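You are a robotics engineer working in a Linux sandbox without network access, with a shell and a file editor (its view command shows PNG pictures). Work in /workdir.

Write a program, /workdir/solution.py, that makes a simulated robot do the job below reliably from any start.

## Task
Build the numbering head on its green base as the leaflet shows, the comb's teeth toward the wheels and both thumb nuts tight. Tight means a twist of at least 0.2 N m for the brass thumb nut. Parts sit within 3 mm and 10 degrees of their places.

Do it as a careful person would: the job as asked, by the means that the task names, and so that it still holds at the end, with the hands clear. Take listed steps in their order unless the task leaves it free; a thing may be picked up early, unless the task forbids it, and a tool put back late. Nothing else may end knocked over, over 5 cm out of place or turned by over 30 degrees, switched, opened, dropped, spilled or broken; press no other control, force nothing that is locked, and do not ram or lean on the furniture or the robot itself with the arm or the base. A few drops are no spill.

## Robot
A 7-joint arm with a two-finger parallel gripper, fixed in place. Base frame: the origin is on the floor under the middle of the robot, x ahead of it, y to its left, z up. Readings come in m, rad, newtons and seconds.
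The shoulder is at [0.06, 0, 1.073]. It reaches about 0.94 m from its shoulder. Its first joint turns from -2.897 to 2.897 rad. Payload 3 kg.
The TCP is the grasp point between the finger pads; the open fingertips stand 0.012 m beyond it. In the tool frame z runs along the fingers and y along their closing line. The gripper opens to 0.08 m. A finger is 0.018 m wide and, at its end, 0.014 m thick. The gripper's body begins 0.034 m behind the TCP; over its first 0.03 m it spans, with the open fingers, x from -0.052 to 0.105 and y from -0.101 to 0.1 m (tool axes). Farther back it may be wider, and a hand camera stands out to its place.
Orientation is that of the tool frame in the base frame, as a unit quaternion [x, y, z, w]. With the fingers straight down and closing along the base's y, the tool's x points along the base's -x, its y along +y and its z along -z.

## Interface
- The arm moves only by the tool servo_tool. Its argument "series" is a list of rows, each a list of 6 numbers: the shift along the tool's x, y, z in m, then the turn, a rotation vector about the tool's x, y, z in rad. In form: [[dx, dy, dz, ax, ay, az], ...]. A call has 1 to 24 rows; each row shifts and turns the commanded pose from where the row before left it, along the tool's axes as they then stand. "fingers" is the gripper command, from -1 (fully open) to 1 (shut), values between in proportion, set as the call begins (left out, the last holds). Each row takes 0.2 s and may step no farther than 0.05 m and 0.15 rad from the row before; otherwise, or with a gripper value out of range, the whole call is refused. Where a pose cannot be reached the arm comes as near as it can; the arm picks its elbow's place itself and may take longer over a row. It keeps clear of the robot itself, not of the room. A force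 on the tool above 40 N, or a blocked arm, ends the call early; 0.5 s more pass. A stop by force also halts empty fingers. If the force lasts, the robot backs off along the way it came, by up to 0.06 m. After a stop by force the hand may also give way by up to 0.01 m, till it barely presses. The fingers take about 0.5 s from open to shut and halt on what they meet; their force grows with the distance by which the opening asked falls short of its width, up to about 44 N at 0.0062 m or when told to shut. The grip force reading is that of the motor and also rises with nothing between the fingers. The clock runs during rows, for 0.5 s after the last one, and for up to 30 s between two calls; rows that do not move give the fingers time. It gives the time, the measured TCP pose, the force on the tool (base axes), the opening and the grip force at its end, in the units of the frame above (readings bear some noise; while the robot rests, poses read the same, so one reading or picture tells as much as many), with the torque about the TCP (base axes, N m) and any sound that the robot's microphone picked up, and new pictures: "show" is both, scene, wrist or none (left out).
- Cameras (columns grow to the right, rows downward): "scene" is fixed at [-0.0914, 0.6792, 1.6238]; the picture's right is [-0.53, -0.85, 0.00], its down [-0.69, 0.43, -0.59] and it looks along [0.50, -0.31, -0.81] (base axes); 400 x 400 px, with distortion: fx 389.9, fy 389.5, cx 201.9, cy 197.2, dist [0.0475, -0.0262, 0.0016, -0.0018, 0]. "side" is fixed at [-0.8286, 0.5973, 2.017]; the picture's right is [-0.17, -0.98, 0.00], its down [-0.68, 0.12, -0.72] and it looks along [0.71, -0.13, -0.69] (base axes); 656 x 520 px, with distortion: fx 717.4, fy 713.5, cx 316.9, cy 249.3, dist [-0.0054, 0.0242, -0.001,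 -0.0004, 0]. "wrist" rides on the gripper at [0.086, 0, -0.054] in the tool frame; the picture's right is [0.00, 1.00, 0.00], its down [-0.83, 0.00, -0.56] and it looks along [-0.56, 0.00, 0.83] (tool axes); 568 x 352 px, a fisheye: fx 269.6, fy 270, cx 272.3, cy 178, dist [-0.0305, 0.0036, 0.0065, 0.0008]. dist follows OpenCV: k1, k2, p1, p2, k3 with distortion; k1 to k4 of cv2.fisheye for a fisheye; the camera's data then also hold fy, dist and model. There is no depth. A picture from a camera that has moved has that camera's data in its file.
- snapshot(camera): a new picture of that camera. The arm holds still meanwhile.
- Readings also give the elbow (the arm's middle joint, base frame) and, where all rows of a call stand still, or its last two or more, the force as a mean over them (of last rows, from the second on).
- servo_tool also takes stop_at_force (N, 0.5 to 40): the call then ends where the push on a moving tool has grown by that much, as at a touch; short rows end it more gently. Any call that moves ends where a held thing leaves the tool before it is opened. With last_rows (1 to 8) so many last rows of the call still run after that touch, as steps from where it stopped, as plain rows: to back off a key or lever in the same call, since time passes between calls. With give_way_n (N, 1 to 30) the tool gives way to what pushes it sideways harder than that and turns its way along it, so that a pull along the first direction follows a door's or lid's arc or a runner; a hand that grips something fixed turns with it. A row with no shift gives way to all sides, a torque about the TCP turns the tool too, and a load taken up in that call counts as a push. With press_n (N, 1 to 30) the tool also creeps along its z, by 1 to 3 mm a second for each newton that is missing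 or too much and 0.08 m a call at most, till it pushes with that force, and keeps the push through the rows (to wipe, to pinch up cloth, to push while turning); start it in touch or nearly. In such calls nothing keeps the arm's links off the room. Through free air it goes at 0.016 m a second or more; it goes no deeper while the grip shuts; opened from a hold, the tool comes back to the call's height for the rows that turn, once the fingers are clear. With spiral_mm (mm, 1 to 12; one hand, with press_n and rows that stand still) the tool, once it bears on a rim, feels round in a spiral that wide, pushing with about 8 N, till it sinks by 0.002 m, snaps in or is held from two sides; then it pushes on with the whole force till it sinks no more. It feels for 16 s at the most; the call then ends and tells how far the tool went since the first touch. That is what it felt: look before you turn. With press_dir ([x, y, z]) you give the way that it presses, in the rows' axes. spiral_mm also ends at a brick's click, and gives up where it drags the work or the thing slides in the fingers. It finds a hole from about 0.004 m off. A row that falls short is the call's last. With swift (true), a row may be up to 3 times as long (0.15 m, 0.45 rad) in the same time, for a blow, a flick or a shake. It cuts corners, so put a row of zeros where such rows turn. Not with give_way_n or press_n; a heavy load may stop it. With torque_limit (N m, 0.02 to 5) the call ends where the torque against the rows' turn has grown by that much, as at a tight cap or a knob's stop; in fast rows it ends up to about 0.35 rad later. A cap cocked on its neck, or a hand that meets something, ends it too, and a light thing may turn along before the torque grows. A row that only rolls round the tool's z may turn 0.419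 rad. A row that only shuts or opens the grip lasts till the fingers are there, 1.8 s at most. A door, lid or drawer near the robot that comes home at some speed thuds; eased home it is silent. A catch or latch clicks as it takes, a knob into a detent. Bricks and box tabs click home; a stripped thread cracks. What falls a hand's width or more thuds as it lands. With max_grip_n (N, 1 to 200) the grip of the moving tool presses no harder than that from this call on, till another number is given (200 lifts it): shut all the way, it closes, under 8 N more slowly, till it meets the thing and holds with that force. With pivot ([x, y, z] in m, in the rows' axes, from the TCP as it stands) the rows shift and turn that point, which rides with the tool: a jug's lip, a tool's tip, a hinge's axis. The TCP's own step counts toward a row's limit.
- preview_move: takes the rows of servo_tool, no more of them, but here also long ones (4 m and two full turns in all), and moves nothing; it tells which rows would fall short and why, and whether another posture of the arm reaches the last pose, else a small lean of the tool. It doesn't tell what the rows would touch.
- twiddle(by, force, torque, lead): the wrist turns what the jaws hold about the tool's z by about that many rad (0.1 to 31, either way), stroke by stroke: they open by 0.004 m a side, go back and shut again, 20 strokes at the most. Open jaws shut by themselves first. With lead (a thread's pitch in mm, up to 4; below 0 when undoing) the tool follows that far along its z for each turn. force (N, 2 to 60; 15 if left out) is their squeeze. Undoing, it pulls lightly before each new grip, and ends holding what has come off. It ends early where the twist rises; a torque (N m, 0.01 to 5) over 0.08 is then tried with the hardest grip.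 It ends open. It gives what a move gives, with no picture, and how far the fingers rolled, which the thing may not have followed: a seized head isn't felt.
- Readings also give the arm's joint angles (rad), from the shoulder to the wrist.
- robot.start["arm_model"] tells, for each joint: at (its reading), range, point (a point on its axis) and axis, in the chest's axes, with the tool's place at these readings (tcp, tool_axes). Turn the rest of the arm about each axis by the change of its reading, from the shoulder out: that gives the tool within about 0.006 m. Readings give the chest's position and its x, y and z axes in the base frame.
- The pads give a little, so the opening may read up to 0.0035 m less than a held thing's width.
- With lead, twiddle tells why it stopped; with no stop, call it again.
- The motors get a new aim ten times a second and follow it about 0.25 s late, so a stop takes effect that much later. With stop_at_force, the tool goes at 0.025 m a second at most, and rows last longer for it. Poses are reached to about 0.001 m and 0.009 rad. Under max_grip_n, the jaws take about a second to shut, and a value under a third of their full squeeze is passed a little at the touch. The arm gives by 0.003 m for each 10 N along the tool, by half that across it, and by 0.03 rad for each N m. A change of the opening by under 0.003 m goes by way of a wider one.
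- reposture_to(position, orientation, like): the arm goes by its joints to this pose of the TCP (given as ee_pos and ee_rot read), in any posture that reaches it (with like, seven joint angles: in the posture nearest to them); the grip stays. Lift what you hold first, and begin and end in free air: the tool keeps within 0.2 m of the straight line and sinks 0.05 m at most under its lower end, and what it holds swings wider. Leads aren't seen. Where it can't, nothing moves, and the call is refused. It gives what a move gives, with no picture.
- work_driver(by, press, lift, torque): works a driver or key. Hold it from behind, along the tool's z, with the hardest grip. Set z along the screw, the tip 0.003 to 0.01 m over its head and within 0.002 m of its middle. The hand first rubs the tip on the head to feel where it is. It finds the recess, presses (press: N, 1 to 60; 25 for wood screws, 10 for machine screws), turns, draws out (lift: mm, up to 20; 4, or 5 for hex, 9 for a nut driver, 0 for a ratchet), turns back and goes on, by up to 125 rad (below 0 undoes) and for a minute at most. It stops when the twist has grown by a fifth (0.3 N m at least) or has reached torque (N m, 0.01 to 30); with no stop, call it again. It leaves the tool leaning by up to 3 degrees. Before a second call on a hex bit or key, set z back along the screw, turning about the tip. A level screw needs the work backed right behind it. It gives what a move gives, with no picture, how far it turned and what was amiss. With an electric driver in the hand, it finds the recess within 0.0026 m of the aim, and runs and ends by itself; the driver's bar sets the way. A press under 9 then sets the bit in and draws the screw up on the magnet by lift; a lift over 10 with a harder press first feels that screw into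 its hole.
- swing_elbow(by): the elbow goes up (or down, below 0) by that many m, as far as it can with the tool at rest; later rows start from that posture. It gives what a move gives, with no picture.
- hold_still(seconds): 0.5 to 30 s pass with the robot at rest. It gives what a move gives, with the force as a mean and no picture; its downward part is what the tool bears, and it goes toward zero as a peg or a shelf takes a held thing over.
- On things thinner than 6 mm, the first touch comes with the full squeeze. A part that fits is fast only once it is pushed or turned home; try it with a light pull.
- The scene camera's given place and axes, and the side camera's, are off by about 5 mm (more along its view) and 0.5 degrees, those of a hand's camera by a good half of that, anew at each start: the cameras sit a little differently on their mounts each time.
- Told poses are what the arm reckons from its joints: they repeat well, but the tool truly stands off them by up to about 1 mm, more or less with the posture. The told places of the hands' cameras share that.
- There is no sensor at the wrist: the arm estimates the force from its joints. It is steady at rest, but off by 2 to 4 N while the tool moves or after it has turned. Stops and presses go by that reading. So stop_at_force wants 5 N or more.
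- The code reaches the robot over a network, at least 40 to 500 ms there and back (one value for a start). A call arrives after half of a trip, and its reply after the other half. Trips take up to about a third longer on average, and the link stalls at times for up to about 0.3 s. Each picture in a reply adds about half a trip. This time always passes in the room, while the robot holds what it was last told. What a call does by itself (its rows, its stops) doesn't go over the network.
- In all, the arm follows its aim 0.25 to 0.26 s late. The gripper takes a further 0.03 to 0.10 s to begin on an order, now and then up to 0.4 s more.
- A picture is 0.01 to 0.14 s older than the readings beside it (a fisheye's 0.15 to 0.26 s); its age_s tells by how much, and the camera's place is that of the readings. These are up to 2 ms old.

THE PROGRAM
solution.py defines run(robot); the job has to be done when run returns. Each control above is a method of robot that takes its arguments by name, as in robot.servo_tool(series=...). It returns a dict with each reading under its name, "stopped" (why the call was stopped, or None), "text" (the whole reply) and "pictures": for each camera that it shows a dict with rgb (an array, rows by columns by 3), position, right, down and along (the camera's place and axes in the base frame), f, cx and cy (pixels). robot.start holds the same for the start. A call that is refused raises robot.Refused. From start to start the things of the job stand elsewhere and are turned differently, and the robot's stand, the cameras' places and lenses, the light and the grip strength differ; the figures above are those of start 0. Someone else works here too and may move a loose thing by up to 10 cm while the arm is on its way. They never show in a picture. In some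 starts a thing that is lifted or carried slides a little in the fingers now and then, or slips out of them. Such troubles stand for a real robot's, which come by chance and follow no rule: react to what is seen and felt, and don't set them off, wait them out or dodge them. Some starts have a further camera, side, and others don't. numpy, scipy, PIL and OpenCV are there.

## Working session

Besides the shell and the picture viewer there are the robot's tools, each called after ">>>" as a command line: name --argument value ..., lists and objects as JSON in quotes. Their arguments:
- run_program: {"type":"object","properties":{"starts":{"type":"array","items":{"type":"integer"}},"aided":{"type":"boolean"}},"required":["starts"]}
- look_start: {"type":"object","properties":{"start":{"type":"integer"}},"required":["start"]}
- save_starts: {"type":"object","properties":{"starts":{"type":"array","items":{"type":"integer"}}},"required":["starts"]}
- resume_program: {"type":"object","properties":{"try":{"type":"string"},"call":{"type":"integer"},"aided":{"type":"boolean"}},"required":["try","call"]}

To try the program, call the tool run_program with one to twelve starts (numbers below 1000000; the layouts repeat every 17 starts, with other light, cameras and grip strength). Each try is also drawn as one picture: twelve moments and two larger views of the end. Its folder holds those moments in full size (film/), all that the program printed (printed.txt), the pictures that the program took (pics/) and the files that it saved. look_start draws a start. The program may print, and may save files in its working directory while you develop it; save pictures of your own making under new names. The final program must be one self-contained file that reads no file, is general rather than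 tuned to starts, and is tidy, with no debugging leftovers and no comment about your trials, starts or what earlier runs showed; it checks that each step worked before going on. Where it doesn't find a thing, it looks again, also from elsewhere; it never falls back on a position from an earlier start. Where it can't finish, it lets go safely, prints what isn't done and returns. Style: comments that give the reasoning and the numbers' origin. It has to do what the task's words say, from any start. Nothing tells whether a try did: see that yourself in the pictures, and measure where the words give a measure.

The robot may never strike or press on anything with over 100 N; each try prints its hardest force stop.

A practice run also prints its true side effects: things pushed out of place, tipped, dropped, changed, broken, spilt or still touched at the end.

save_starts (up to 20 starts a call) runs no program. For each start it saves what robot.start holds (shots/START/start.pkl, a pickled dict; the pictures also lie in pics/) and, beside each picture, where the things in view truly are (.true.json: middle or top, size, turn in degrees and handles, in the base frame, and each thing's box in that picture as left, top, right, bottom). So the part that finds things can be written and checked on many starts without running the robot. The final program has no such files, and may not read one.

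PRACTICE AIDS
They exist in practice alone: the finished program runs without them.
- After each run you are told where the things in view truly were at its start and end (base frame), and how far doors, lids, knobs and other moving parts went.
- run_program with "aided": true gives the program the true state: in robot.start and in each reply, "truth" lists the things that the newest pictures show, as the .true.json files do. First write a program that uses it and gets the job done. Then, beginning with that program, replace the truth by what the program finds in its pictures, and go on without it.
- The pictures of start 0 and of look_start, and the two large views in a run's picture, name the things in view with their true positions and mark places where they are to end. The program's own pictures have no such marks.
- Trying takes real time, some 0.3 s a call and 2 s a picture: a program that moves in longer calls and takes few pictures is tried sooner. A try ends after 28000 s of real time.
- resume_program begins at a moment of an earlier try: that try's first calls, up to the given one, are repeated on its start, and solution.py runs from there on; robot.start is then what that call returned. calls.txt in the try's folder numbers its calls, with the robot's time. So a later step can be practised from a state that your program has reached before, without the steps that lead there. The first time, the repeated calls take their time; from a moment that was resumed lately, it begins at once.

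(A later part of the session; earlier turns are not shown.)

```bash
cd /workdir && cat src/p4_arm.py src/p5_parts.py src/p6b_strays.py
```

```text
class Arm:
    """Moves the tool to poses in the base frame, takes pictures and keeps the newest readings."""

    def __init__(self, robot):
        self.robot = robot
        self.take_over(robot.start)
        self.mount = self.pose.inverse() @ View(robot.start["pictures"]["wrist"]).eye
        model = robot.start["arm_model"]
        _, shoulder, _, elbow, wrist, _, _ = np.array(model["point"]) + robot.start["chest position"]
        self.shoulder = shoulder
        self.upper, self.fore = np.linalg.norm(elbow - shoulder), np.linalg.norm(wrist - elbow)
        x, y, z = self.pose.into(wrist)
        self.wrist_back, self.wrist_aside = -z, np.hypot(x, y)
        # The yaw, counted from the arm's bearing, at which the last joint is in mid-range.
        self.mid_yaw = -np.mean(model["range"][-1])
        self.least_bend = self.wrist_bend(self.pose) - (robot.start["joint angles"][5] - model["range"][5][0]) + 0.04

    @property
    def pose(self):
        return Frame(self.now["ee_pos"], Rotation.from_quat(self.now["ee_rot"]).as_matrix())

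    @property
    def opening(self):
        return self.now["opening"]

    def take_over(self, reply):
        """Goes on from the readings after a call whose commanded pose isn't known."""
        self.now = reply
        self.aim, self.settled = self.pose, 1

    def wrist_from_shoulder(self, pose):
        """How far the wrist is from the shoulder, and the angle between that way and the tool's axis."""
        x, y, z = pose.into(self.shoulder)
        across, along = np.hypot(x, y) - self.wrist_aside, -z - self.wrist_back
        return np.hypot(across, along), np.arctan2(across, along)

    def spare_reach(self, pose):
        """The last 15 mm of the arm's length don't count: they need a straight elbow, where it follows badly."""
        return self.upper + self.fore - 15 * MM - self.wrist_from_shoulder(pose)[0]

    def wrist_bend(self, pose):
        """The angle from the tool's axis to the forearm, which the sixth joint limits as the tool points outward."""
        far, angle = self.wrist_from_shoulder(pose)
        return angle - np.arccos(np.clip((self.fore ** 2 + far ** 2 - self.upper ** 2) / (2 * self.fore * far), -1, 1))

    def yaw_and_lean(self, pose):
        """The hand's yaw from the middle of the last joint's range, and its lean as a rotation vector."""
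        lean = swing(-UP, pose.R[:, 2])
        yaw = bearing(-(turn(-lean) @ pose.R)[:, 0])
        return wrap(yaw - bearing(pose.p - self.shoulder) - self.mid_yaw), lean

    def between(self, a, b, per_row=1):
        """Poses, so many to a row, on the line from a to b. The hand turns the way that its last joint can."""
        (yaw_a, lean_a), (yaw_b, lean_b) = self.yaw_and_lean(a), self.yaw_and_lean(b)
        start = bearing(a.p - self.shoulder)
        spin = yaw_b - yaw_a + wrap(bearing(b.p - self.shoulder) - start)
        rows = int(max(np.linalg.norm(b.p - a.p) / 0.047, (abs(spin) + np.linalg.norm(lean_b - lean_a)) / 0.14)) + 1
        return [Frame(a.p + s * (b.p - a.p),
                      turn(lean_a + s * (lean_b - lean_a)) @ tool_axes(start + self.mid_yaw + yaw_a + s * spin))
                for s in np.linspace(0, 1, rows * per_row + 1)[1:]]

    def rows(self, goals, step):
        """Rows along straight lines from the commanded pose through the goals."""
        rows, at = [], self.aim
        for goal in goals:
            shift, spin = goal.p - at.p, rotvec(at.R.T @ goal.R)
            n = int(np.ceil(max(np.linalg.norm(shift) / step, np.linalg.norm(spin) / 0.145, 1)))
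            rows += [np.r_[(at.R @ turn(spin * i / n)).T @ shift / n, spin / n].tolist() for i in range(n)]
            at = goal
        return rows

    def go(self, *goals, step=0.048, still=0, **options):
        """Moves through the goals, and tells whether the tool arrived."""
        rows = self.rows(goals, step) + [STILL] * still
        for i in range(0, len(rows), 24):
            self.now = self.robot.servo_tool(series=rows[i:i + 24], **options)
            if self.now["stopped"]:
                break
        miss = goals[-1].inverse() @ self.pose
        error = np.r_[miss.p, rotvec(miss.R)]
        if self.now["stopped"] or np.linalg.norm(error[:3]) > 6 * MM or np.linalg.norm(error[3:]) > 0.04:
            LOG('   short', self.now["stopped"], error * 1e3, self.now["wrist_force"], self.now["joint angles"])  #DEV
            self.take_over(self.now)
            return False
        # Rows add to the commanded pose, which isn't told: it lies between the goal and the reading.
        self.settled = min(self.settled + 1, 4)
        self.aim = goals[-1].nudged(error / self.settled)
        return True

    def grip(self, opening, force=200):
        """Sets the fingers, with the tool at rest; an opening of 0 grips with that force, or all they have."""
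        self.now = self.robot.servo_tool(series=[STILL] * (2 if force == 200 else 6), fingers=fingers_for(opening), max_grip_n=force)

    def look(self):
        picture = self.robot.snapshot(camera="wrist")["pictures"]["wrist"]
        return View(picture).ride(self.pose, self.mount, self.opening)

    def aimed_at(self, point, distance, R):
        """The pose that has this point in the middle of the picture, drawn in where it is out of reach."""
        pose = Frame(point - R @ self.mount.out([0, 0, distance]), R)
        for _ in range(40):
            if self.spare_reach(pose) > 15 * MM:
                break
            pose = pose.moved(0.01 * heading(bearing(self.shoulder - pose.p)))
        return pose


def fingers_for(opening):
    return float(np.clip(1 - opening / 0.04, -1, 1))


class Kind:
    """What is known of one sort of part. Measures are given in mm from the middle of its top face.

    rests:   the height of its top face over the table where it waits
    repeats: how often its outline repeats in a full turn; 0 for round
    pinch:   how far under the top face the pads meet it, and how far beyond the TCP
    least:   the least share of its edges that a near picture has to bear out
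    colour:  a test of its redness, yellowness and brightness (see `tint`)
    """

    def __init__(self, name, outline, height, holes, rests, repeats, pinch, least, colour):
        self.name, self.repeats, self.least, self.colour = name, repeats, least, colour
        self.height, self.rests, self.pinch = height * MM, rests * MM, np.multiply(pinch, MM)
        self.radius, self.width = np.linalg.norm(outline, axis=1).max() * MM, np.ptp(outline[:, 1]) * MM
        self.flat_sides = len(outline) == 4
        self.tall = self.height > 2 * self.radius
        self.shape = Shape().prism(outline, 0, -height)
        for hole in holes:
            self.shape.rim(hole).rim(hole, -height, -UP)
        self.body = self.shape.points
        # Where its colour is read: on the top face or, as that is small and may glare, half way down.
        ring = 0.75 * np.r_[outline, (outline + np.roll(outline, 1, 0)) / 2]
        self.face = np.c_[ring, np.full(len(ring), -height / 2 * self.tall)] * MM

    def turned_over(self, frame):
        """The frame of a part that takes up the same space the other way up."""
        return frame @ Frame(-self.height * UP, turn([np.pi, 0, 0]))

    def spins(self):
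        """Turns about its axis that are about 3 mm apart at its rim."""
        return np.arange(0, 2 * np.pi / self.repeats, 3 * MM / self.radius) if self.repeats else [0.0]


def is_black(red, yellow, bright):
    return bright < 80


def is_steel(red, yellow, bright):
    return (bright > 80) & (abs(red) < 0.2) & (abs(yellow) < 0.2)


def is_brass(red, yellow, bright):
    return (yellow > 0.25) & (red < 0.55)


def is_wood(red, yellow, bright):
    """Wood is two thirds as red as it is yellow, in any light; brass is yellower."""
    return (yellow > 0.15) & (abs(yellow - 1.5 * red) < 0.17)


def is_blue(red, yellow, bright):
    return (red < 0.05) & (yellow < 0.08)


def is_red(red, yellow, bright):
    return red > 0.55


# The parts' measures were taken from close pictures and from the fingers' opening.
SAW = np.hstack([polygon(15.5, 10), polygon(12.9, 10, start=0.11)]).reshape(-1, 2)
BORE = [polygon(4.4, 12)]
RATCHET = Kind("black ratchet", SAW, 4, BORE, 25, 10, (2, 6), 0.27, is_black)
STEEL = Kind("steel wheel", polygon(19), 8, BORE, 29, 0, (4, 6), 0.43, is_steel)
BRASS = Kind("brass wheel", polygon(19), 8, BORE, 29, 0, (4, 6), 0.43, is_brass)
SLEEVE = Kind("sleeve", polygon(10, 24), 70, [polygon(3.4, 12)], 70, 0, (14, 4), 0.42, is_brass)
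COMB = Kind("comb", rectangle(10, 10), 70, [rectangle(4.4, 4.4)], 70, 4, (14, 4), 0.38, is_blue)
PLATE = Kind("top plate", rectangle(58, 16), 6, BORE + [polygon(3.6, 12, x) for x in (-43, 43)], 22, 2, (3, 6), 0.43, is_red)
NUT = Kind("thumb nut", polygon(13, 24), 14, [polygon(3.1, 12)], 14, 0, (7, 8), 0.33, is_brass)
# These look the same either way up; a ratchet's teeth would point the wrong way round.
REVERSIBLE = STEEL, BRASS, SLEEVE, PLATE

# The nut's lowest 4 mm are a narrower boss, which shows only from below.
NUT.shape = Shape().prism(polygon(13, 24), 0, -10).rim(polygon(3.1, 12))
NUT.shape.rim(polygon(8, 24), -14, -UP).rim(polygon(3.1, 12), -14, -UP)

# The comb's five grey teeth point along its x, 12 mm apart like the ratchets that they face.
TEETH = Shape(behind=MM * np.array([(-10.5, -10.5, -70), (10.5, 10.5, 0.5)]))
for level, side in itertools.product(-19.5 - 12 * np.arange(5), (-1, 1)):
    TEETH.line(np.array([11, 5.7 * side, level]), np.array([22, 0.5 * side, level]), UP, -UP)
COMB.body = np.r_[COMB.body, TEETH.points]

# The base, from the middle of its red plate's top, 30 mm over the table; x runs to the square post.
BASE_HEIGHT, POST_PITCH, POST_TIP = 30 * MM, 43 * MM, 84 * MM
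BASE = Shape().rim(rectangle(57.7, 15.8)).prism(polygon(4), 76, 8, ends=False)
for bolt in rectangle(60, 36):
    BASE.rim(polygon(4, 12, *bolt), -3.9)
SIDE_POSTS = Shape().prism(rectangle(4, 4, 43), 70, 4).prism(polygon(3, 24, -43), 78, 4, ends=False)
LEAFLET = 0.42, 0.30    # an A3 sheet on a stand


def seat(along, top, spin=0.0):
    return Frame((along, 0, top * MM), turn_z(spin))


# The leaflet's steps: each part and the place of its top face on the base.
STEPS = [step for i in range(5) for step in ((RATCHET, seat(0, 12 * i + 4)), (STEEL, seat(0, 12 * i + 12)))]
STEPS += [(BRASS, seat(0, 68)), (SLEEVE, seat(-POST_PITCH, 70)), (COMB, seat(POST_PITCH, 70, np.pi)),
          (PLATE, seat(0, 76)), (NUT, seat(-POST_PITCH, 90)), (NUT, seat(POST_PITCH, 90))]


class Part:
    """A part, where it lies, and the pictures in which it was found there."""

    def __init__(self, kind, frame, views=()):
        self.kind, self.frame, self.views = kind, frame, list(views)

    @property
    def points(self):
        return self.frame.out(self.kind.body)

    @property
    def middle(self):
        return self.frame.out([0, 0, -self.kind.height / 2])


class Load(Part):
    """A part in the fingers, with its frame in the tool's and its width between the pads."""

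    def __init__(self, kind, frame, width):
        super().__init__(kind, frame)
        self.width = width


def novelty(kind, old, new, gone):
    """Where (0 to 1) a picture shows the kind's colour and differs from an older one from the same pose.

    The parts that have gone since are painted out of the older one first, with their shadows."""
    before = cv2.inpaint(np.uint8(old.rgb), cv2.dilate(old.covered(gone), np.ones((9, 9))), 3, cv2.INPAINT_TELEA)
    before, after = (cv2.blur(np.float32(rgb), (3, 3)) for rgb in (before, new.rgb))
    change = np.log((after + 20) / (before + 20))
    # The exposure differs from picture to picture. Grain and soft shadows make up to 0.08 of a change.
    change = abs(change - np.median(change[new.depth > 1], 0)).max(2)
    shown = np.float32(np.clip(change / 0.1 - 0.8, 0, 1) * (kind.colour(*tint(after)) & ~is_wood(*tint(after))))
    return cv2.morphologyEx(shown, cv2.MORPH_OPEN, np.ones((3, 3)))


def new_spots(kind, views, novelties, bench):
    """The places within reach, up to 50 mm over the table, that are new in all pictures that see them.

    The likeliest comes first. Where known parts show, a picture tells nothing."""
    cell, shown, count = 4 * MM, 1, 0
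    grid = np.array([top_grid(bench.base.raised(height * MM - BASE_HEIGHT), 0.6, 0.4, cell) for height in range(3, 50, 6)])
    for view, new in zip(views, novelties):
        pixels, seen = view.locate(view.eye.into(grid))
        seen &= view.read(view.covered(bench.built + bench.loose), pixels, cv2.INTER_NEAREST) == 0
        shown, count = shown * np.where(seen, 0.1 + 0.9 * view.read(new, pixels), 1), count + seen
    shown = np.float32((shown ** (1 / np.maximum(count, 1)) - 0.1) * np.minimum(count / 2, 1))
    spread = 0.6 * max(kind.radius, kind.height / 2) / cell
    scores = np.array([cv2.GaussianBlur(layer, (0, 0), spread) for layer in shown])
    best = scores.max(0)
    peaks = np.argwhere((best > 0.05) & (best == cv2.dilate(best, np.ones((11, 11)))))
    spots = [grid[scores[:, i, j].argmax(), i, j] for i, j in sorted(peaks, key=lambda at: -best[tuple(at)])]
    LOG('  spots', np.sort(best[tuple(peaks.T)])[::-1][:6])  #DEV
    return [spot for spot in spots if 0.25 < flat_distance(spot, bench.arm.shoulder) < 0.9]


def attitudes(kind):
    """The ways in which a fallen part may be turned, so close that its ends differ by about 4 mm."""
    step = max(4 * MM / max(kind.radius, kind.height / 2), 0.16 * (not kind.tall))
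    for tilt in np.linspace(0, np.pi / 2, int(np.pi / 2 / step) + 2):
        for way in np.linspace(0, 2 * np.pi, int(2 * np.pi * np.sin(tilt) / step) + 1, endpoint=False):
            for spin, over in itertools.product(kind.spins(), (0, np.pi) if kind in (RATCHET, NUT) else (0,)):
                yield turn(tilt * heading(way)) @ turn([over, 0, 0]) @ turn_z(spin)


def find_fallen(kind, views, point, bench):
    """The support and placement of a part, not yet known, that lies in any way with its middle near a point."""
    cell, reach = 2 * MM, 10
    size = int(np.hypot(kind.radius, kind.height / 2) / cell) + 4
    shifts = cell * np.array([shift for shift in itertools.product(range(-reach, reach + 1), repeat=3) if np.linalg.norm(shift) < reach])
    for part in bench.built + bench.loose:
        shifts = shifts[np.linalg.norm(point + shifts - part.middle, axis=1) > 4 * MM]
    # Each picture is mapped on a screen through that point, where a shifted part's outline only shifts.
    screens = [Frame(point, turn(swing(UP, unit(view.eye.p - point)))) for view in views]
    half = (size + reach + 0.01) * cell
    fields = [edge_field([view], top_grid(screen, half, half, cell)) for view, screen in zip(views, screens)]
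    cells = [tuple(np.round(screen.into(point + shifts) / cell + reach).astype(int).T[1::-1]) for screen in screens]
    guesses = []
    for R in attitudes(kind):
        frame = Frame(point + R[:, 2] * kind.height / 2, R)
        above_table = frame.out(kind.body)[:, 2].min() + shifts[:, 2] > bench.table - 4 * MM
        if above_table.any():
            scores, count = 0, 0
            for view, screen, field, at in zip(views, screens, fields, cells):
                points, tangents = kind.shape.facing(frame.into(view.eye.p))
                q = screen.into(frame.out(points))
                q = q / (1 - q[:, 2:] / np.linalg.norm(view.eye.p - point))
                scores = scores + cv2.matchTemplate(field, stencil(q / cell, tangents @ R.T @ screen.R, size), cv2.TM_CCORR)[at]
                count += len(points)
            scores = above_table * scores / count
            guesses.append((scores.max(), frame.moved(shifts[scores.argmax()])))
    guesses = [frame for _, frame in sorted(guesses, key=first, reverse=True)[:16]]
    score, frame = best_fit(kind, views, guesses, 3 * MM, 3 * MM, 0.12, (3, 3, 2, 1.5, 1.5))
    if any(np.linalg.norm(Part(kind, frame).middle - part.middle) < 3 * MM for part in bench.built + bench.loose):
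        score = 0
    # A round part's frame is turned so that a level grip is among those tried.
    return score, frame if kind.repeats else frame.spun(bearing(frame.R[2]))
```

```bash
cd /workdir && cat src/p7_bench.py src/p8_eyes.py
```

```text
# The base as the hand may meet it: its three posts, and the tops of its red plate and green block.
POSTS = np.array([(x * POST_PITCH + u, v, z) for x in (-1, 0, 1) for u, v in polygon(4 * MM, 6)
                  for z in np.arange(POST_TIP, 0, -5 * MM)])
BLOCK = MM * np.array([(x, y, z) for half_x, half_y, z in ((58, 16, 0), (76, 51, -4))
                       for x in np.linspace(-half_x, half_x, 27) for y in np.linspace(-half_y, half_y, half_y // 3 + 1)])
# From the table under them: a tray's peg, of a collar and a short pin, and the plate's rest, a board with two ribs.
PEG = MM * np.array([(x, y, z) for radius, z in ((9, 21), (3.5, 27)) for x, y in polygon(radius, 10)])
REST = MM * np.array([(x, y, 16 if 22 < abs(x) < 36 else 4) for x in range(-50, 51, 5) for y in range(-25, 26, 5)])


def obstacle(points, margin):
    """Points, each with the distance that the hand should keep from it."""
    points = np.reshape(points, (-1, 3))
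    return np.c_[points, np.full(len(points), margin * MM)]


def lowest(pose, boxes):
    """The height of the lowest corner of boxes on the tool."""
    return pose.p[2] + (boxes * pose.R[2]).min(1).sum(1).min()


def toe(R):
    """The way from the TCP to the fingertips' lowest point, which is a corner if the tool is pitched."""
    return R @ (8 * MM * np.clip(-R[2, 0] / 0.4, -1, 1), 0, 12 * MM)


def crowding(room):
    """The cost of having less room than the margins ask; a third of them is the least that will do."""
    return 2 * max(0, 1 - room) if room > 0.3 else np.inf


def stances(load, spot):
    """The placements, each with a cost, in which a load may be left on a spot of the table.

    The spot's axes tell which way is up. A part may be let go a little aslant, as it rights itself."""
    closing = np.pi / 2 - bearing(load.frame.R[1])
    for yaw, slant, spin in itertools.product(np.arange(24) * np.pi / 12, (0, -0.06, 0.06), (closing, closing + np.pi, 0)):
        R = turn_z(yaw) @ turn([0, slant, 0]) @ spot.R @ turn_z(spin)
        body = load.kind.body @ R.T
        yield 5 * abs(slant), Frame(spot.p - at_height(body.mean(0), body[:, 2].min()), R)


def holds(part, R, firm):
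    """Where the pads may meet a part with the tool turned so, as (cost, point, width).

    A tall part is best held near its top. If the grip needn't be firm, it may also be end to end,
    over the comb's teeth, or off the plate's middle."""
    kind = part.kind
    toward_teeth, _, end_to_end = abs(R[:, 1] @ part.frame.R) > 0.9
    if end_to_end:
        return [(0.03 * abs(aside), part.middle + aside * MM * R[:, 0], kind.height) for aside in (0, -7, 7)]
    places = [(0, 0, 0)]
    if kind.tall:
        # The two low places lie half way between teeth, so that a pad bears on two.
        teeth = 12 * (kind is COMB and toward_teeth and not firm)
        places += [(0, 3, 0), (0, 6, 0), (0, 9, 0), (teeth / 2, -23.5, teeth), (teeth / 2, -47.5, teeth)]
    elif kind is PLATE and not firm:
        places += [(x, 0, 0) for x in (-22, 22, -44, 44)]
    return [(0.02 * np.hypot(x, z), part.frame.out([x * MM, 0, z * MM - kind.pinch[0]]), kind.width + wider * MM)
            for x, z, wider in places]


class Bench:
    """What is on the table, and where that and the arm's reach let the hand go.

    Each obstacle's margin is about three times the doubt about its place.
    Costs are on the scale of the tool's lean in rad."""

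    def __init__(self, arm, base, leaflet):
        self.arm, self.base = arm, base
        self.table, self.tips = base.p[2] - BASE_HEIGHT, base.p[2] + POST_TIP
        self.loose, self.built = [], []
        self.failed = []    # the tool's poses that didn't work in the present step
        sheet = top_grid(leaflet, LEAFLET[0] / 2, LEAFLET[1] / 2, 10 * MM).reshape(-1, 3)
        # The stand's back leg mirrors the sheet about its top edge.
        back = heading(bearing(leaflet.R[:, 1]))
        leg = sheet + 2 * np.outer((leaflet.out([0, LEAFLET[1] / 2, 0]) - sheet) @ back, back)
        self.fixed = np.r_[obstacle(sheet, 12), obstacle(leg[::3], 20)]

    def note_rests(self, views):
        """Notes what the waiting parts lie on: the trays, their pegs and the plate's rest."""
        ratchets = [part.middle for part in self.loose if part.kind is RATCHET]
        pegs = ratchets + [part.middle for part in self.loose if part.kind in (STEEL, BRASS)]
        if len(ratchets) == 5:
            # Six pegs stand in two rows, whose middle lies between the farthest two; that gives the empty one.
            a, b = max(itertools.combinations(ratchets, 2), key=lambda pair: flat_distance(*pair))
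            pegs.append(3 * (a + b) - sum(ratchets))
        rests = [tray_tops(views, self.base)] + [PEG + at_height(peg, self.table) for peg in pegs]
        rests += [Frame(at_height(part.frame.p, self.table), part.frame.R).out(REST) for part in self.loose if part.kind is PLATE]
        self.fixed = np.concatenate([self.fixed] + [obstacle(rest, 3) for rest in rests])

    def move_base(self, base):
        base = Frame(at_height(base.p, self.base.p[2]), turn_z(bearing(base.R[:, 0])))
        for part in self.built:
            part.frame = base @ self.base.inverse() @ part.frame
        self.base = base

    def obstacles(self, without=None):
        found = [self.fixed, obstacle(self.base.out(POSTS), 5), obstacle(self.base.out(BLOCK), 3)]
        found += [obstacle(part.points, 3) for part in self.built]
        return np.concatenate(found + [obstacle(part.points, 8) for part in self.loose if part is not without])

    def room(self, pose, boxes, obstacles):
        """The least distance of boxes on the tool from the obstacles and the table, in margins; 1 is enough."""
        q, margins = pose.into(obstacles[:, :3]), obstacles[:, 3:]
        near = ((q > boxes[:, 0].min(0) - margins) & (q < boxes[:, 1].max(0) + margins)).all(1)
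        gaps = np.maximum(np.maximum(boxes[:, :1] - q[near], q[near] - boxes[:, 1:]), 0)
        nearest = np.sqrt(np.einsum("bnk,bnk->bn", gaps, gaps).min(0)) / margins[near, 0]
        return nearest.min(initial=(lowest(pose, boxes) - self.table) / (3 * MM))

    def strain(self, pose, yaw=None):
        """How awkward a pose is for the arm; infinite where it is out of reach or the wrist's range."""
        if pose.R[2, 2] > -np.cos(1.1) or self.arm.wrist_bend(pose) < self.arm.least_bend:
            return np.inf
        (turned, lean), spare = self.arm.yaw_and_lean(pose), self.arm.spare_reach(pose)
        if spare < 0 or abs(turned) > 2.6 - 0.5 * np.linalg.norm(lean):
            return np.inf
        wanted = -self.arm.mid_yaw if yaw is None else yaw
        return np.linalg.norm(lean) + 0.05 * abs(turned - wanted) + 0.4 * max(0, 1 - spare / (15 * MM))

    def mistrust(self, pose):
        """The cost of a pose for being like those that have failed; after two of them, it isn't tried again."""
        like = sum(flat_distance(old.p, pose.p) < 0.04 and abs(old.R[:, 1] @ pose.R[:, 1]) > 0.93
                   and old.R[:, 2] @ pose.R[:, 2] > 0.95 for old in self.failed)
        return (0, 1.5, np.inf)[min(like, 2)]

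    def is_on_post(self, goal):
        return goal.p[2] > self.base.p[2]

    def approaches(self, part, goal):
        """Each way to turn the tool for a grip on a part, with the least that it will cost there and at the goal."""
        kind, tilt = part.kind, np.arccos(np.clip(goal.R[2, 2], -1, 1))
        # A nut is turned by the wrist, so it has to be held along the tool's axis.
        pitches = [0] if kind is NUT and self.is_on_post(goal) else np.arange(-24, 24) * np.pi / 24
        # The plate is taken across its width only; a roll lifts that end of the hand from what stands beside it.
        rolls = (0, -0.08, 0.08, -0.16, 0.16) if kind is PLATE else (0,)
        sides = [turn_z(side) for side in np.linspace(0, 2 * np.pi, kind.repeats or 24, endpoint=False)]
        ends = [turn([side * np.pi / 2, 0, 0]) for side in (-1, 1) if kind.tall and tilt > 1]
        for pitch, roll in itertools.product(pitches, rolls):
            askew = tool_axes(0, pitch) @ turn([roll, 0, 0])
            lean_at_goal = abs(abs(pitch) - tilt)
            ways = [(side, 2 * abs(roll), lean_at_goal) for side in sides if lean_at_goal < 1.2] + [(end, 0.3, 0) for end in ends]
            for side, cost, later in ways:
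                R = part.frame.R @ side @ askew
                if abs(R[2, 1]) < 0.5:
                    cost += self.strain(Frame(part.frame.p, R)) + self.mistrust(Frame(part.middle, R)) + abs(R[2, 1])
                    yield cost + max(later - 0.06, 0), cost, R

    def grip(self, part, R, around, firm):
        """The best grip on a part with the tool turned so, as (cost, pose, width, opening).

        A grip that is shallower, nearer to an end or less wide open is less sure but needs less room."""
        kind, best = part.kind, (np.inf, None, None, None)
        teeth = obstacle(part.frame.out(TEETH.points if kind is COMB else np.zeros((0, 3))), 3)
        # The pads have to come at least 3 mm down a flat part's rim.
        axis = part.frame.R[:, 2]
        highest_toe = min(kind.height / 2, 4 * MM) * abs(axis[2]) - abs(axis @ R[:, 1]) * kind.width / 2 - 3 * MM
        highest_toe = -5 * MM if kind.tall else highest_toe
        for (cost, pinch, width), shallow, slack in itertools.product(holds(part, R, firm), (0, 0.25, 0.5, 0.75, 1), (20, 10)):
            cost += 0.5 * shallow + 0.03 * (20 - slack)
            opening = width + slack * MM
            if cost < best[0] and opening < 0.081:
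                offset = shallow * (highest_toe * UP - toe(R)) @ R - (1 - shallow) * kind.pinch[1] * UP
                pose = Frame(pinch + R @ (offset * (1, 0, 1)), R)
                # The fingertips come down gently, so their last 2 mm may touch what the part lies on.
                room = self.room(pose, hand_boxes(opening, tip=10), around)
                if width == kind.width:
                    room = min(room, self.room(pose, hand_boxes(width), teeth))
                if self.strain(pose) < np.inf:
                    best = min(best, (cost + crowding(room), pose, width, opening), key=first)
        return best

    def release(self, load, goal, yaw=None):
        """The best pose to let a load go at its goal, as (cost, pose).

        Where the hand doesn't fit there, it lets go as little higher as it can; on a post, that guides the part."""
        if self.is_on_post(goal):
            turns = {COMB: 1, PLATE: 2}.get(load.kind, 24)
            places = [(0, goal.spun(i * 2 * np.pi / turns)) for i in range(turns)]
            most, dear = np.clip(self.tips - 6 * MM - goal.p[2] + load.kind.height, 0, 60 * MM), 10
        else:
            places, most, dear = stances(load, goal), 10 * MM, 100
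        poses = [(cost, place @ load.frame.inverse()) for cost, place in places]
        poses = sorted(((cost + self.strain(pose, yaw), pose) for cost, pose in poses), key=first)
        boxes = np.r_[hand_boxes(load.width - 2 * MM), hand_boxes(load.width + RELEASE)]
        around, best = self.obstacles(), (np.inf, None)
        for drop, (strain, pose) in itertools.product(np.arange(0, most + 0.1 * MM, 2 * MM), poses):
            cost = strain + dear * drop
            if cost < best[0]:
                best = min(best, (cost + crowding(self.room(pose.raised(drop), boxes, around)), pose.raised(drop)), key=first)
        return best

    def plan(self, part, goal):
        """The best grip that also lets the part be put at its goal, as (pose, load, opening); None if there is none."""
        around = np.r_[self.obstacles(part), obstacle(part.points, 3)]
        best, releases = (np.inf, None), {}
        for least, cost, R in sorted(self.approaches(part, goal), key=first):
            if least >= best[0]:
                break
            extra, pose, width, opening = self.grip(part, R, around, self.is_on_post(goal))
            if least + extra < best[0]:
                load = Load(part.kind, pose.inverse() @ part.frame, width)
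                # From whichever side a round part is taken, it goes on alike.
                way = tuple(np.round(np.r_[load.frame.p, load.frame.R[:, 2], load.frame.R[:, 0] * part.kind.flat_sides], 4))
                if way not in releases:
                    releases[way] = self.release(load, goal)[0]
                best = min(best, (cost + extra + releases[way], (pose, load, opening)), key=first)
        return best[1]

    def openness(self, point, things):
        """How far a point is from the nearest thing, up to 70 mm.

        Things over 40 mm high get in the way of the hand's body, and so count from 70 mm farther."""
        extra = 0.07 * (things[:, 2] > self.table + 0.04)
        return min((np.linalg.norm(things[:, :2] - point[:2], axis=1) - extra).min(), 0.07)

    def open_ways(self, part, around):
        """The shifts, of about half a part's size, that bump into nothing and leave it more in the open; the best first."""
        points, length = part.points, max(part.kind.radius, part.kind.height / 2) + 10 * MM
        walls = around[(around[:, 2] > points[:, 2].min() + 2 * MM) & (around[:, 2] < points[:, 2].max() + 30 * MM)]
        outline = ConvexHull(points[:, :2]).equations

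        def touched(shift):
            return np.sum(((walls[:, :2] - shift[:2]) @ outline[:, :2].T + outline[:, 2]).max(1) < 2 * MM)

        shifts = [length * heading(way) for way in np.arange(24) * np.pi / 12]
        gains = [(self.openness(part.middle + shift, around) - self.openness(part.middle, around), shift) for shift in shifts
                 if max(touched(share * shift) for share in (0.25, 0.5, 0.75, 1)) <= touched(0 * shift)]
        return [shift for gain, shift in sorted(gains, key=first, reverse=True) if gain > 3 * MM]

    def plan_drag(self, part):
        """How to draw a part out with the shut fingertips on top of it, as (pose, shift); None if there is no way."""
        around, boxes = self.obstacles(part), hand_boxes(0, tip=10)
        roof = ConvexHull(part.points).equations
        roof = roof[roof[:, 2] > 0.01]
        axes = [tool_axes(yaw, pitch) for yaw in np.arange(24) * np.pi / 12 for pitch in np.arange(-0.75, 1, 0.125)]
        for shift in self.open_ways(part, around):
            best, front = (np.inf, None), part.points[np.argmax(part.points @ shift)]
            for forward, R in itertools.product((0, 0.35, 0.7), axes):
                touch = part.middle + forward * (front - part.middle)
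                pose = Frame(at_height(touch, np.min(-(roof[:, :2] @ touch[:2] + roof[:, 3]) / roof[:, 2])) - toe(R), R)
                cost = 0.5 * forward + max(self.strain(pose), self.strain(pose.moved(shift))) + self.mistrust(pose)
                if cost < best[0]:
                    cost += crowding(min(self.room(pose.moved(share * shift), boxes, around) for share in (0, 0.5, 1)))
                    best = min(best, (cost, pose), key=first)
            if best[1]:
                return best[1], shift
        return None

    def cleared(self, pose, boxes, around):
        """A pose, raised till boxes on the tool have their margins and 10 mm more from what is under them."""
        while pose.p[2] < self.table + 0.35 and self.room(pose.raised(-10 * MM), boxes, around) < 1:
            pose = pose.raised(6 * MM)
        return pose

    def path(self, start, goal, boxes, carrying):
        """Poses up, across and down to a goal. What is carried is kept low, so that it wouldn't fall far.

        The hand's body always passes over the tallest loose part, as someone may have moved that."""
        around, poses, heights = self.obstacles(), [start] + self.arm.between(start, goal, 3), []
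        for pose in poses:
            pose = pose.raised(min(0, start.p[2] - pose.p[2]) if carrying else 0)
            pose = pose.raised(max(0, self.table + (45 if carrying else 90) * MM - lowest(pose, boxes)))
            heights.append(self.cleared(pose, boxes, around).p[2])
        # Each row is as high as all the way to its neighbours asks, and there are no dips between.
        heights = maximum_filter1d(heights, 5, mode="nearest")[::3]
        heights = np.minimum(np.maximum.accumulate(heights), np.maximum.accumulate(heights[::-1])[::-1])
        path = [Frame(at_height(pose.p, height), pose.R) for pose, height in zip(poses[::3], heights)]
        return path[int(heights[0] <= start.p[2]):] + [goal] * int(abs(heights[-1] - goal.p[2]) > 0.01 * MM)


def locate_base(robot, arm):
    """Finds the base, and gives its rough frame and the hand's picture of it."""
    views = [View(picture) for name, picture in robot.start["pictures"].items() if name != "wrist"]
    start = bearing(arm.pose.p - arm.shoulder)
    for attempt in range(6):
        # The fixed cameras give the way to it; a bench's usual height will do to aim the hand's camera.
        score, base = base_match(views, at_height(arm.shoulder, 0.77), 0.95)
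        if attempt and score < 0.05:
            base = Frame(at_height(arm.shoulder, 0.77) + 0.55 * heading(start + 0.7 * (attempt // 2) * (-1) ** attempt))
        R = tool_axes(bearing(base.p - arm.shoulder), 0.3)
        arm.go(*arm.between(arm.aim, arm.aimed_at(base.p, 0.48, R)), still=2)
        views.append(arm.look())
        score, base = base_match(views[-1:], base.p, 0.4)
        LOG('base', score, base.p)  #DEV
        if score > 0.05:
            return base, views[-1]
        views.insert(0, View(robot.snapshot(camera="scene")["pictures"]["scene"]))
    raise Trouble("the green base is nowhere to be seen")


def facing_outward(arm, base):
    """The yaw across the base's row of posts that points away from the robot."""
    across = base.R[:, 1]
    return bearing(across * np.sign(across @ (base.p - arm.shoulder)))


def calibrate(arm, views, base):
    """Fits the base's place and the camera's mount together, from pictures with the hand turned differently."""
    def seen_as(x, i):
        return (views[i].tool.moved(x[12 + 3 * i:15 + 3 * i]) @ arm.mount.nudged(x[6:12])).inverse() @ base.nudged(x)

    # Spreads of the base's pose, of the mount's, and of the arm's own error at each picture.
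    sigma = [0.01, 0.01, 0.005, 0, 0, 0.05] + [4 * MM] * 3 + [0.007] * 3 + [ARM_ERROR] * 3 * len(views)
    x = solve(BASE, views, seen_as, sigma, (18, 10, 5, 4, 3, 2, 1.5, 1.5))
    arm.mount = arm.mount.nudged(x[6:12])
    for i, view in enumerate(views):
        view.eye = view.tool.moved(x[12 + 3 * i:15 + 3 * i]) @ arm.mount
    return base.nudged(x)


def tray_tops(views, base):
    """Points on top of the wooden trays, which are 12 mm high and the only warm-coloured things over 70 cm2."""
    grid = top_grid(base.raised(12 * MM - BASE_HEIGHT), 0.55, 0.4, 6 * MM)
    warm, count = 0, 0
    for view in views:
        rgb, seen = view.colours(grid)
        red, yellow, _ = tint(rgb)
        warm, count = warm + seen * (red + yellow > 0.3), count + seen
    blobs = cv2.findContours(np.uint8(warm > 0.7 * count), cv2.RETR_EXTERNAL, cv2.CHAIN_APPROX_SIMPLE)[0]
    wood = np.zeros(grid.shape[:2], np.uint8)
    cv2.drawContours(wood, [cv2.convexHull(blob) for blob in blobs if cv2.contourArea(blob) > 200], -1, 1, cv2.FILLED)
    return grid[wood > 0]


def find_parts(kind, views, bench):
    """The parts of a kind that wait on the table, from the surest on."""
    found = []
    for guess in outline_matches(kind, views, bench.base.raised(kind.rests - BASE_HEIGHT), 0.55, 0.4, 14):
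        score, frame = best_fit(kind, views, [guess], 2 * MM, MM, reaches=(3, 2, 1.5))
        on_base = (abs(bench.base.into(frame.p)[:2]) < (0.075, 0.05)).all()
        if score > 0.28 and not on_base and has_colour(kind, views, frame):
            found.append((score, Part(kind, teeth_side(views, frame)[0] if kind is COMB else frame, views)))
    LOG('  found', kind.name, np.array(sorted(-s for s, _ in found)))  #DEV
    return [part for _, part in sorted(found, key=first, reverse=True)]


def follow_base(views, bench, others):
    """Corrects the base's place, and tells whether it was seen. It stands loose, and the arm errs by its posture."""
    shape, known, hiding = BASE, bench.base, bench.built
    for i, part in enumerate(bench.built):
        if part.kind is PLATE:
            shape, known, hiding = PLATE.shape, part.frame, bench.built[i + 1:]
    views = [view.behind(hiding + others) for view in views]
    score, frame = fit(shape, views, known, [2 * MM, 2 * MM, ARM_ERROR, 0, 0, 0.02], (4, 3, 2, 1.5))
    if score < 0.6:
        far = fit(shape, views, known, [6 * MM, 6 * MM, ARM_ERROR, 0, 0, 0.06], (12, 8, 4, 3, 2, 1.5))
        score, frame = far if far[0] > score + 0.05 else (score, frame)
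    LOG('  base sup %.2f' % score, known.into(frame.p) * 1e3, '%.1f' % np.degrees(rotvec(known.R.T @ frame.R)[2]))  #DEV
    if score > 0.4:
        bench.move_base(frame @ known.inverse() @ bench.base)
    return score > 0.4


def fit_in_hand(kind, held, view):
    """Where a part is in the fingers: they centre it, but it may have slid or turned between the pads."""
    def placed(x, start):
        return Frame(x[:3], turn([x[3], x[4], 0])) @ start.spun(x[5])

    def tried(start):
        eye = view.eye.inverse() @ view.tool
        x = solve(kind.shape, [view], lambda x, i: eye @ placed(x, start), sigma, (8, 4, 3, 2, 1.5, 1.5))
        return support(kind.shape, [view], [view.tool @ placed(x, start)]), placed(x, start)

    sigma = [2 * MM, 0.5 * MM, 2 * MM, 0.005, 0.04, 0.1 if kind is RATCHET else 0.01 * bool(kind.repeats)]
    best = tried(held)
    if best[0] < 0.4:
        slides = itertools.product((0, -5 * MM, 5 * MM), (0, 5 * MM), (0, -0.15, 0.15, -0.35, 0.35))
        best = max([tried(placed([x, 0, z, 0, pitch, 0], held)) for x, z, pitch in slides], key=first)
    return best
```

```bash
cd /workdir && sed -n 1,290p src/p9_job.py
```

```text
class Job:
    """Builds the numbering head, one part after the other, and checks each."""

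    def __init__(self, robot):
        self.robot, self.arm = robot, Arm(robot)
        self.bench = None
        self.load = None
        self.steps = list(STEPS)
        self.overviews = 0
        self.first_views, self.first_parts = [], []     # the table as it was found
        self.empty_spots = []   # where the present search has looked in vain

    @property
    def goal(self):
        """Where the part of the present step belongs."""
        return self.bench.base @ self.steps[0][1]

    # Moving

    def boxes(self, opening):
        """The room that the hand and its load take up, while the fingers go to an opening."""
        held = [[[self.load.points.min(0), self.load.points.max(0)]]] if self.load else [hand_boxes(opening)]
        return np.concatenate([hand_boxes(self.arm.opening)] + held)

    def travel(self, goal, opening=0.08):
        """Goes to a pose clear of all that is known, and comes to rest there. Empty fingers take on that opening."""
        options = {} if self.load else {"fingers": fingers_for(opening)}
        for _ in range(2):
            if self.bench:
                path = self.bench.path(self.arm.aim, goal, self.boxes(opening), bool(self.load))
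            else:
                path = self.arm.between(self.arm.aim, goal)
            arrived = self.arm.go(*path, still=2, **options)
            self.check_load()
            if arrived:
                return
        raise Trouble("the arm didn't get to its goal")

    def rise(self, height):
        self.arm.go(self.arm.aim.raised(height), step=0.015, still=2)

    def check_load(self):
        if self.load and self.arm.opening < self.load.width - 8 * MM:
            self.load = None
            raise Trouble("it slipped out of the fingers")

    def look_from(self, pose):
        self.travel(self.bench.cleared(pose, self.boxes(0.08), self.bench.obstacles()) if self.bench else pose)
        return self.arm.look()

    def look_at(self, point, distance, yaw, pitch):
        return self.look_from(self.arm.aimed_at(point, distance, tool_axes(yaw, pitch)))

    # Getting to know the table

    def overview(self, base):
        """Three pictures from along the table; each time from other places, in case a thing was hidden."""
        out = facing_outward(self.arm, base)
        ahead, twist, pitch = ((0, 0, 0.35), (0.07, 0.5, 0.2), (-0.05, -0.5, 0.2))[self.overviews % 3]
        self.overviews += 1
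        table = Frame(base.p - BASE_HEIGHT * UP, turn_z(out))
        return [self.look_at(table.out([ahead, y, 0]), 0.36, out + twist * np.sign(y), pitch) for y in (-0.22, 0.03, 0.28)]

    def study_table(self):
        """Finds the base, the leaflet and the parts, and calibrates the hand's camera on the base."""
        arm = self.arm
        base, high = locate_base(self.robot, arm)
        self.first_views = self.overview(base)
        wide, close = [high] + self.first_views, []
        # Its height shows only now, from pictures that are far apart.
        _, base = max((base_match(wide, base.p + rise * UP, 0.16) for rise in np.arange(-8, 9) * 0.01), key=first)
        _, base = fit(BASE, wide, base, [0.01, 0.01, 0.01, 0, 0, 0.1], (12, 8, 4, 3, 2))
        out = facing_outward(arm, base)
        for turned, pitch, distance in ((-1.4, 0, 0.19), (0, 0.45, 0.24), (0, -0.25, 0.21), (1.4, 0, 0.19), (2.4, 0.1, 0.2)):
            close.append(self.look_at(base.p + 0.03 * UP, distance, out + turned, pitch))
        base = calibrate(arm, wide + close, base)
        LOG('calibrated', base.p * 1e3, arm.mount.p * 1e3, np.array([support(BASE, [v], [base]) for v in wide + close]))  #DEV
        if support(BASE, close, [base] * len(close)) < 0.4:
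            raise Trouble("the base doesn't look as it should")
        base = max((base, base.spun(np.pi)), key=lambda frame: support(SIDE_POSTS, close, [frame] * len(close)))
        leaflet = find_leaflet(wide + close, base)
        while leaflet is None and self.overviews < 3:
            wide += self.overview(base)
            leaflet = find_leaflet(wide + close, base)
        if leaflet is None:
            raise Trouble("the leaflet, which the hand has to keep clear of, wasn't found")
        LOG('leaflet', base.into(leaflet.p), leaflet.R[:, 2])  #DEV
        self.bench = Bench(arm, base, leaflet)
        self.take_stock(self.first_views)
        if len(self.bench.loose) < len(STEPS):
            self.take_stock(self.overview(base))
        self.first_parts = [Part(part.kind, part.frame) for part in self.bench.loose]
        self.bench.note_rests(self.first_views)

    def take_stock(self, views):
        """Adds the parts that are still needed and wait in their usual way to those known."""
        bench, needed = self.bench, [kind for kind, _ in self.steps]
        for kind in dict.fromkeys(needed):
            known = [part for part in bench.loose if part.kind is kind]
            if len(known) < needed.count(kind):
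                found = [new for new in find_parts(kind, views, bench)
                         if all(flat_distance(old.middle, new.middle) > 0.02 for old in bench.loose)]
                found = found[:needed.count(kind) - len(known)]
                bench.loose += sorted(found, key=lambda part: flat_distance(part.middle, self.arm.shoulder))
        STOCK(bench)  #DEV

    def find_base_again(self, views):
        """Follows the base in overview pictures, also where it has been moved a long way."""
        bench, before = self.bench, self.bench.base
        if not follow_base(views, bench, []):
            _, base = base_match(views, before.p, 0.2)
            bench.move_base(base.spun(np.pi * (base.R[:, 0] @ before.R[:, 0] < 0)))
            if not follow_base(views, bench, []):
                bench.move_base(before)

    # Looking for what has fallen or been moved

    def inspect(self, kind, point):
        """Looks at a point from three sides; gives the support of the likeliest new part of this kind there, and the part."""
        bench, out = self.bench, bearing(point - self.arm.shoulder)
        views = [self.look_at(point, 0.2, out + turned, 0.15).behind(bench.built) for turned in (-1.2, 0.8, 2.8)]
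        score, frame = find_fallen(kind, views, point, bench)
        part = Part(kind, teeth_side(views, frame)[0] if kind is COMB else frame, views)
        LOG('  inspect', kind.name, bench.base.into(point) * 1e3, 'sup %.2f' % score, has_colour(kind, views, frame), 'tilt %.0f' % np.degrees(np.arccos(part.frame.R[2, 2])), ERR(kind, part.frame), 'call', len(REC.log) - 1)  #DEV
        NOTE('inspect', kind.name, part.frame, point, self.arm.mount)  #DEV
        # Aslant, metal mirrors what is beside it, so a wrong colour only tells against a part.
        return score - 0.15 * (not has_colour(kind, views, frame)), part

    def find_again(self, kind, point):
        score, part = self.inspect(kind, point)
        if score < kind.least:
            raise Trouble(f"the {kind.name} didn't stay where it was left")
        self.bench.loose.insert(0, part)
        return part

    def search(self, kind):
        """Takes the first overview again, and looks closely where something new has the colour of this kind."""
        bench = self.bench
        views = [self.look_from(old.tool) for old in self.first_views]
        self.find_base_again(views)
        gone = [old for old in self.first_parts if all(flat_distance(old.middle, part.middle) > 0.01 for part in bench.loose)]
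        NOTE('search', kind.name, [(p.kind.name, p.frame.p, p.frame.R) for p in gone], [(p.kind.name, p.frame.p, p.frame.R) for p in bench.built + bench.loose])  #DEV
        spots = new_spots(kind, views, [novelty(kind, old, new, gone) for old, new in zip(self.first_views, views)], bench)
        best = kind.least, None
        for spot in [spot for spot in spots if all(flat_distance(spot, empty) > 0.015 for empty in self.empty_spots)][:3]:
            score, part = self.inspect(kind, spot)
            if score < kind.least:
                self.empty_spots.append(spot)
            best = max(best, (score, part), key=first)
            if score > kind.least + 0.12:
                break
        if best[1]:
            # It comes first, as it may lie on another part or in the way.
            bench.loose.insert(0, best[1])

    # Fetching a part

    def next_part(self, kind):
        """The first known part of a kind; looks around where none is known."""
        for attempt in range(5):
            for part in self.bench.loose:
                if part.kind is kind:
                    return part
            if attempt in (0, 2):
                self.take_stock(self.overview(self.bench.base))
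            elif attempt in (1, 3):
                self.search(kind)
        raise Lost(f"no {kind.name} is to be seen on the table")

    def fetch(self, kind):
        """Takes a part so that it can go to its goal, if need be after putting it or a neighbour elsewhere."""
        for _ in range(6):
            part = self.next_part(kind)
            if self.pick(part, self.goal):
                return
            if not self.rearrange(part):
                break
        # It may be a false find, so the search goes on elsewhere.
        self.bench.loose = [other for other in self.bench.loose if other is not part]
        self.empty_spots.append(part.middle)
        raise Trouble("no grip on it is within reach and clear of other things")

    def rearrange(self, part):
        """Gets a part into a better place for a grip, and tells whether there was a way to.

        It goes to a free spot: upright, else half way to that, else as it lies. With no room for
        the fingers round it, it is drawn out; with no room for the hand, a tall neighbour has to go."""
        place, tilt = self.free_spot(), np.arccos(np.clip(part.frame.R[2, 2], -1, 1))
        ways_up = [np.eye(3)] + [turn([0, np.pi / 2, 0])] * int(tilt > 0.8) + [part.frame.R]
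        neighbours = [other for other in self.bench.loose if other.kind.tall and 0 < flat_distance(other.middle, part.middle) < HAND_SPAN]
        return (any(self.move(part, Frame(place, R)) for R in ways_up) or self.drag(part)
                or any(self.move(other, Frame(self.free_spot(part), other.frame.R)) for other in neighbours))

    def move(self, part, spot):
        picked = self.pick(part, spot)
        if picked:
            self.set_down(spot)
        return picked

    def drag(self, part):
        """Draws a part out under the fingertips, whose rubber holds better than what it lies on."""
        arm, plan = self.arm, self.bench.plan_drag(part)
        if plan:
            pose, shift = plan
            LOG(' drag', part.kind.name, 'yaw %.2f pitch %.2f' % (arm.yaw_and_lean(pose)[0], np.arcsin(pose.R[2, 0])), self.bench.base.into(part.middle) * 1e3, shift @ self.bench.base.R * 1e3, 'call', len(REC.log) - 1)  #DEV
            self.bench.failed.append(pose)
            self.travel(pose.raised(15 * MM), 0)
            arm.go(pose.raised(-3 * MM), step=0.002, stop_at_force=5)
            LOG('  touch', (arm.pose.p - pose.p) * 1e3, arm.now["wrist_force"])  #DEV
            arm.go(arm.aim.moved(shift), step=0.004, press_n=4, press_dir=(-UP @ pose.R).tolist())
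            LOG('  dragged', (arm.pose.p - pose.p - shift) * 1e3, arm.now["wrist_force"], arm.now["stopped"])  #DEV
            arm.take_over(arm.now)
            self.rise(20 * MM)
            self.bench.loose.remove(part)
            if flat_distance(self.find_again(part.kind, part.middle + 0.7 * shift).middle, part.middle) > 8 * MM:
                self.bench.failed.pop()
        return bool(plan)

    def plan(self, part, goal):
        """Plans a grip; a part that is the same either way up is tried with its other end for the top, too."""
        plan = self.bench.plan(part, goal)
        if plan is None and part.kind in REVERSIBLE and part.frame.R[2, 2] < 0.5:
            part.frame = part.kind.turned_over(part.frame)
            plan = self.bench.plan(part, goal)
        return plan

    def pick(self, part, goal):
        """Looks at a part closely, grips and lifts it. False if there is no way to, from where it lies."""
        arm, kind = self.arm, part.kind
        for _ in range(3):
            plan = self.plan(part, goal)
            if plan is None:
                return False
            pose, load, opening = plan
            self.bench.failed.append(pose)
            self.travel(pose.raised(part.points[:, 2].max() + 18 * MM - lowest(pose, hand_boxes(opening))), opening)
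            self.bench.failed.pop()
            before = part.frame
            self.look_closely(part)
            change = before.inverse() @ part.frame
            if np.linalg.norm(change.p) < 4 * MM and np.linalg.norm(rotvec(change.R)) < 0.2:
                break
        else:
            raise Trouble("it doesn't stay where it was seen")
        self.bench.loose.remove(part)
        self.bench.failed.append(pose)
        self.take_hold(part.frame, load)
        self.bench.failed.pop()
        arm.go(arm.aim.raised(15 * MM), step=0.008)
        self.check_load()
        return True

    def look_closely(self, part):
        """Corrects a part's place from a near picture; forgets the part if it is no longer there."""
        view = self.arm.look().behind(self.bench.built)
        score, frame = best_fit(part.kind, [view], [part.frame], 4 * MM, 0.7 * MM, reaches=(10, 5, 3, 2, 1.5))
        LOG(' hover', part.kind.name, 'sup %.2f' % score, (frame.p - part.frame.p) * 1e3, ERR(part.kind, frame))  #DEV
        NOTE('hover', part.kind.name, frame, self.arm.mount)  #DEV
        if score < part.kind.least:
            self.bench.loose.remove(part)
            raise Trouble("it is no longer where it was")
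        part.frame, part.views = frame, part.views + [view]
        if part.kind is COMB:
            part.frame, margin = teeth_side(part.views, frame)
            LOG('  teeth margin %.2f' % margin)  #DEV

    def take_hold(self, frame, load):
        """Lowers the open fingers to a part, slowly at the end, and shuts them to hold it as planned."""
        arm, kind, pose = self.arm, load.kind, frame @ load.frame.inverse()
        # Where the fingertips hardly get down a thin rim, they go on till they are at what it lies on.
        if not kind.tall and lowest(pose, hand_boxes(0)) > frame.out([0, 0, -kind.pinch[0]])[2] - 2 * MM:
            pose = pose.raised(-1.2 * MM)
        LOG(' pick', kind.name, 'yaw %.2f pitch %.2f roll %.2f spare %.0f' % (arm.yaw_and_lean(pose)[0], np.arcsin(pose.R[2, 0]), pose.R[2, 1], arm.spare_reach(pose) * 1e3), 'open', arm.opening, 'pinch', pose.into(frame.out([0, 0, -kind.pinch[0]])) * 1e3, 'call', len(REC.log) - 1)  #DEV
        heights = arm.aim.p[2] - pose.p[2] - 5 * MM, 4 * MM, 2 * MM, MM, 0
        arm.go(*map(pose.raised, heights), step=0.005, stop_at_force=9)
        if np.linalg.norm(arm.pose.p - pose.p) > 3 * MM:
            raise Trouble("the fingers met something on the way down")
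        arm.grip(0)
        if not load.width - 6 * MM < arm.opening < load.width + 3 * MM:
            raise Trouble("the fingers didn't close on it")
        # Along their closing line the fingers centre it; otherwise it stays where it lay.
        held = arm.pose.inverse() @ frame
        self.load = Load(kind, held.moved([0, load.frame.p[1] - held.p[1], 0]), load.width)

    def free_spot(self, away_from=None):
        """A point on the bare table, well within reach and as far from everything as can be."""
        bench = self.bench
        grid = top_grid(Frame(at_height(bench.base.p, bench.table)), 0.3, 0.3, 0.01)
```

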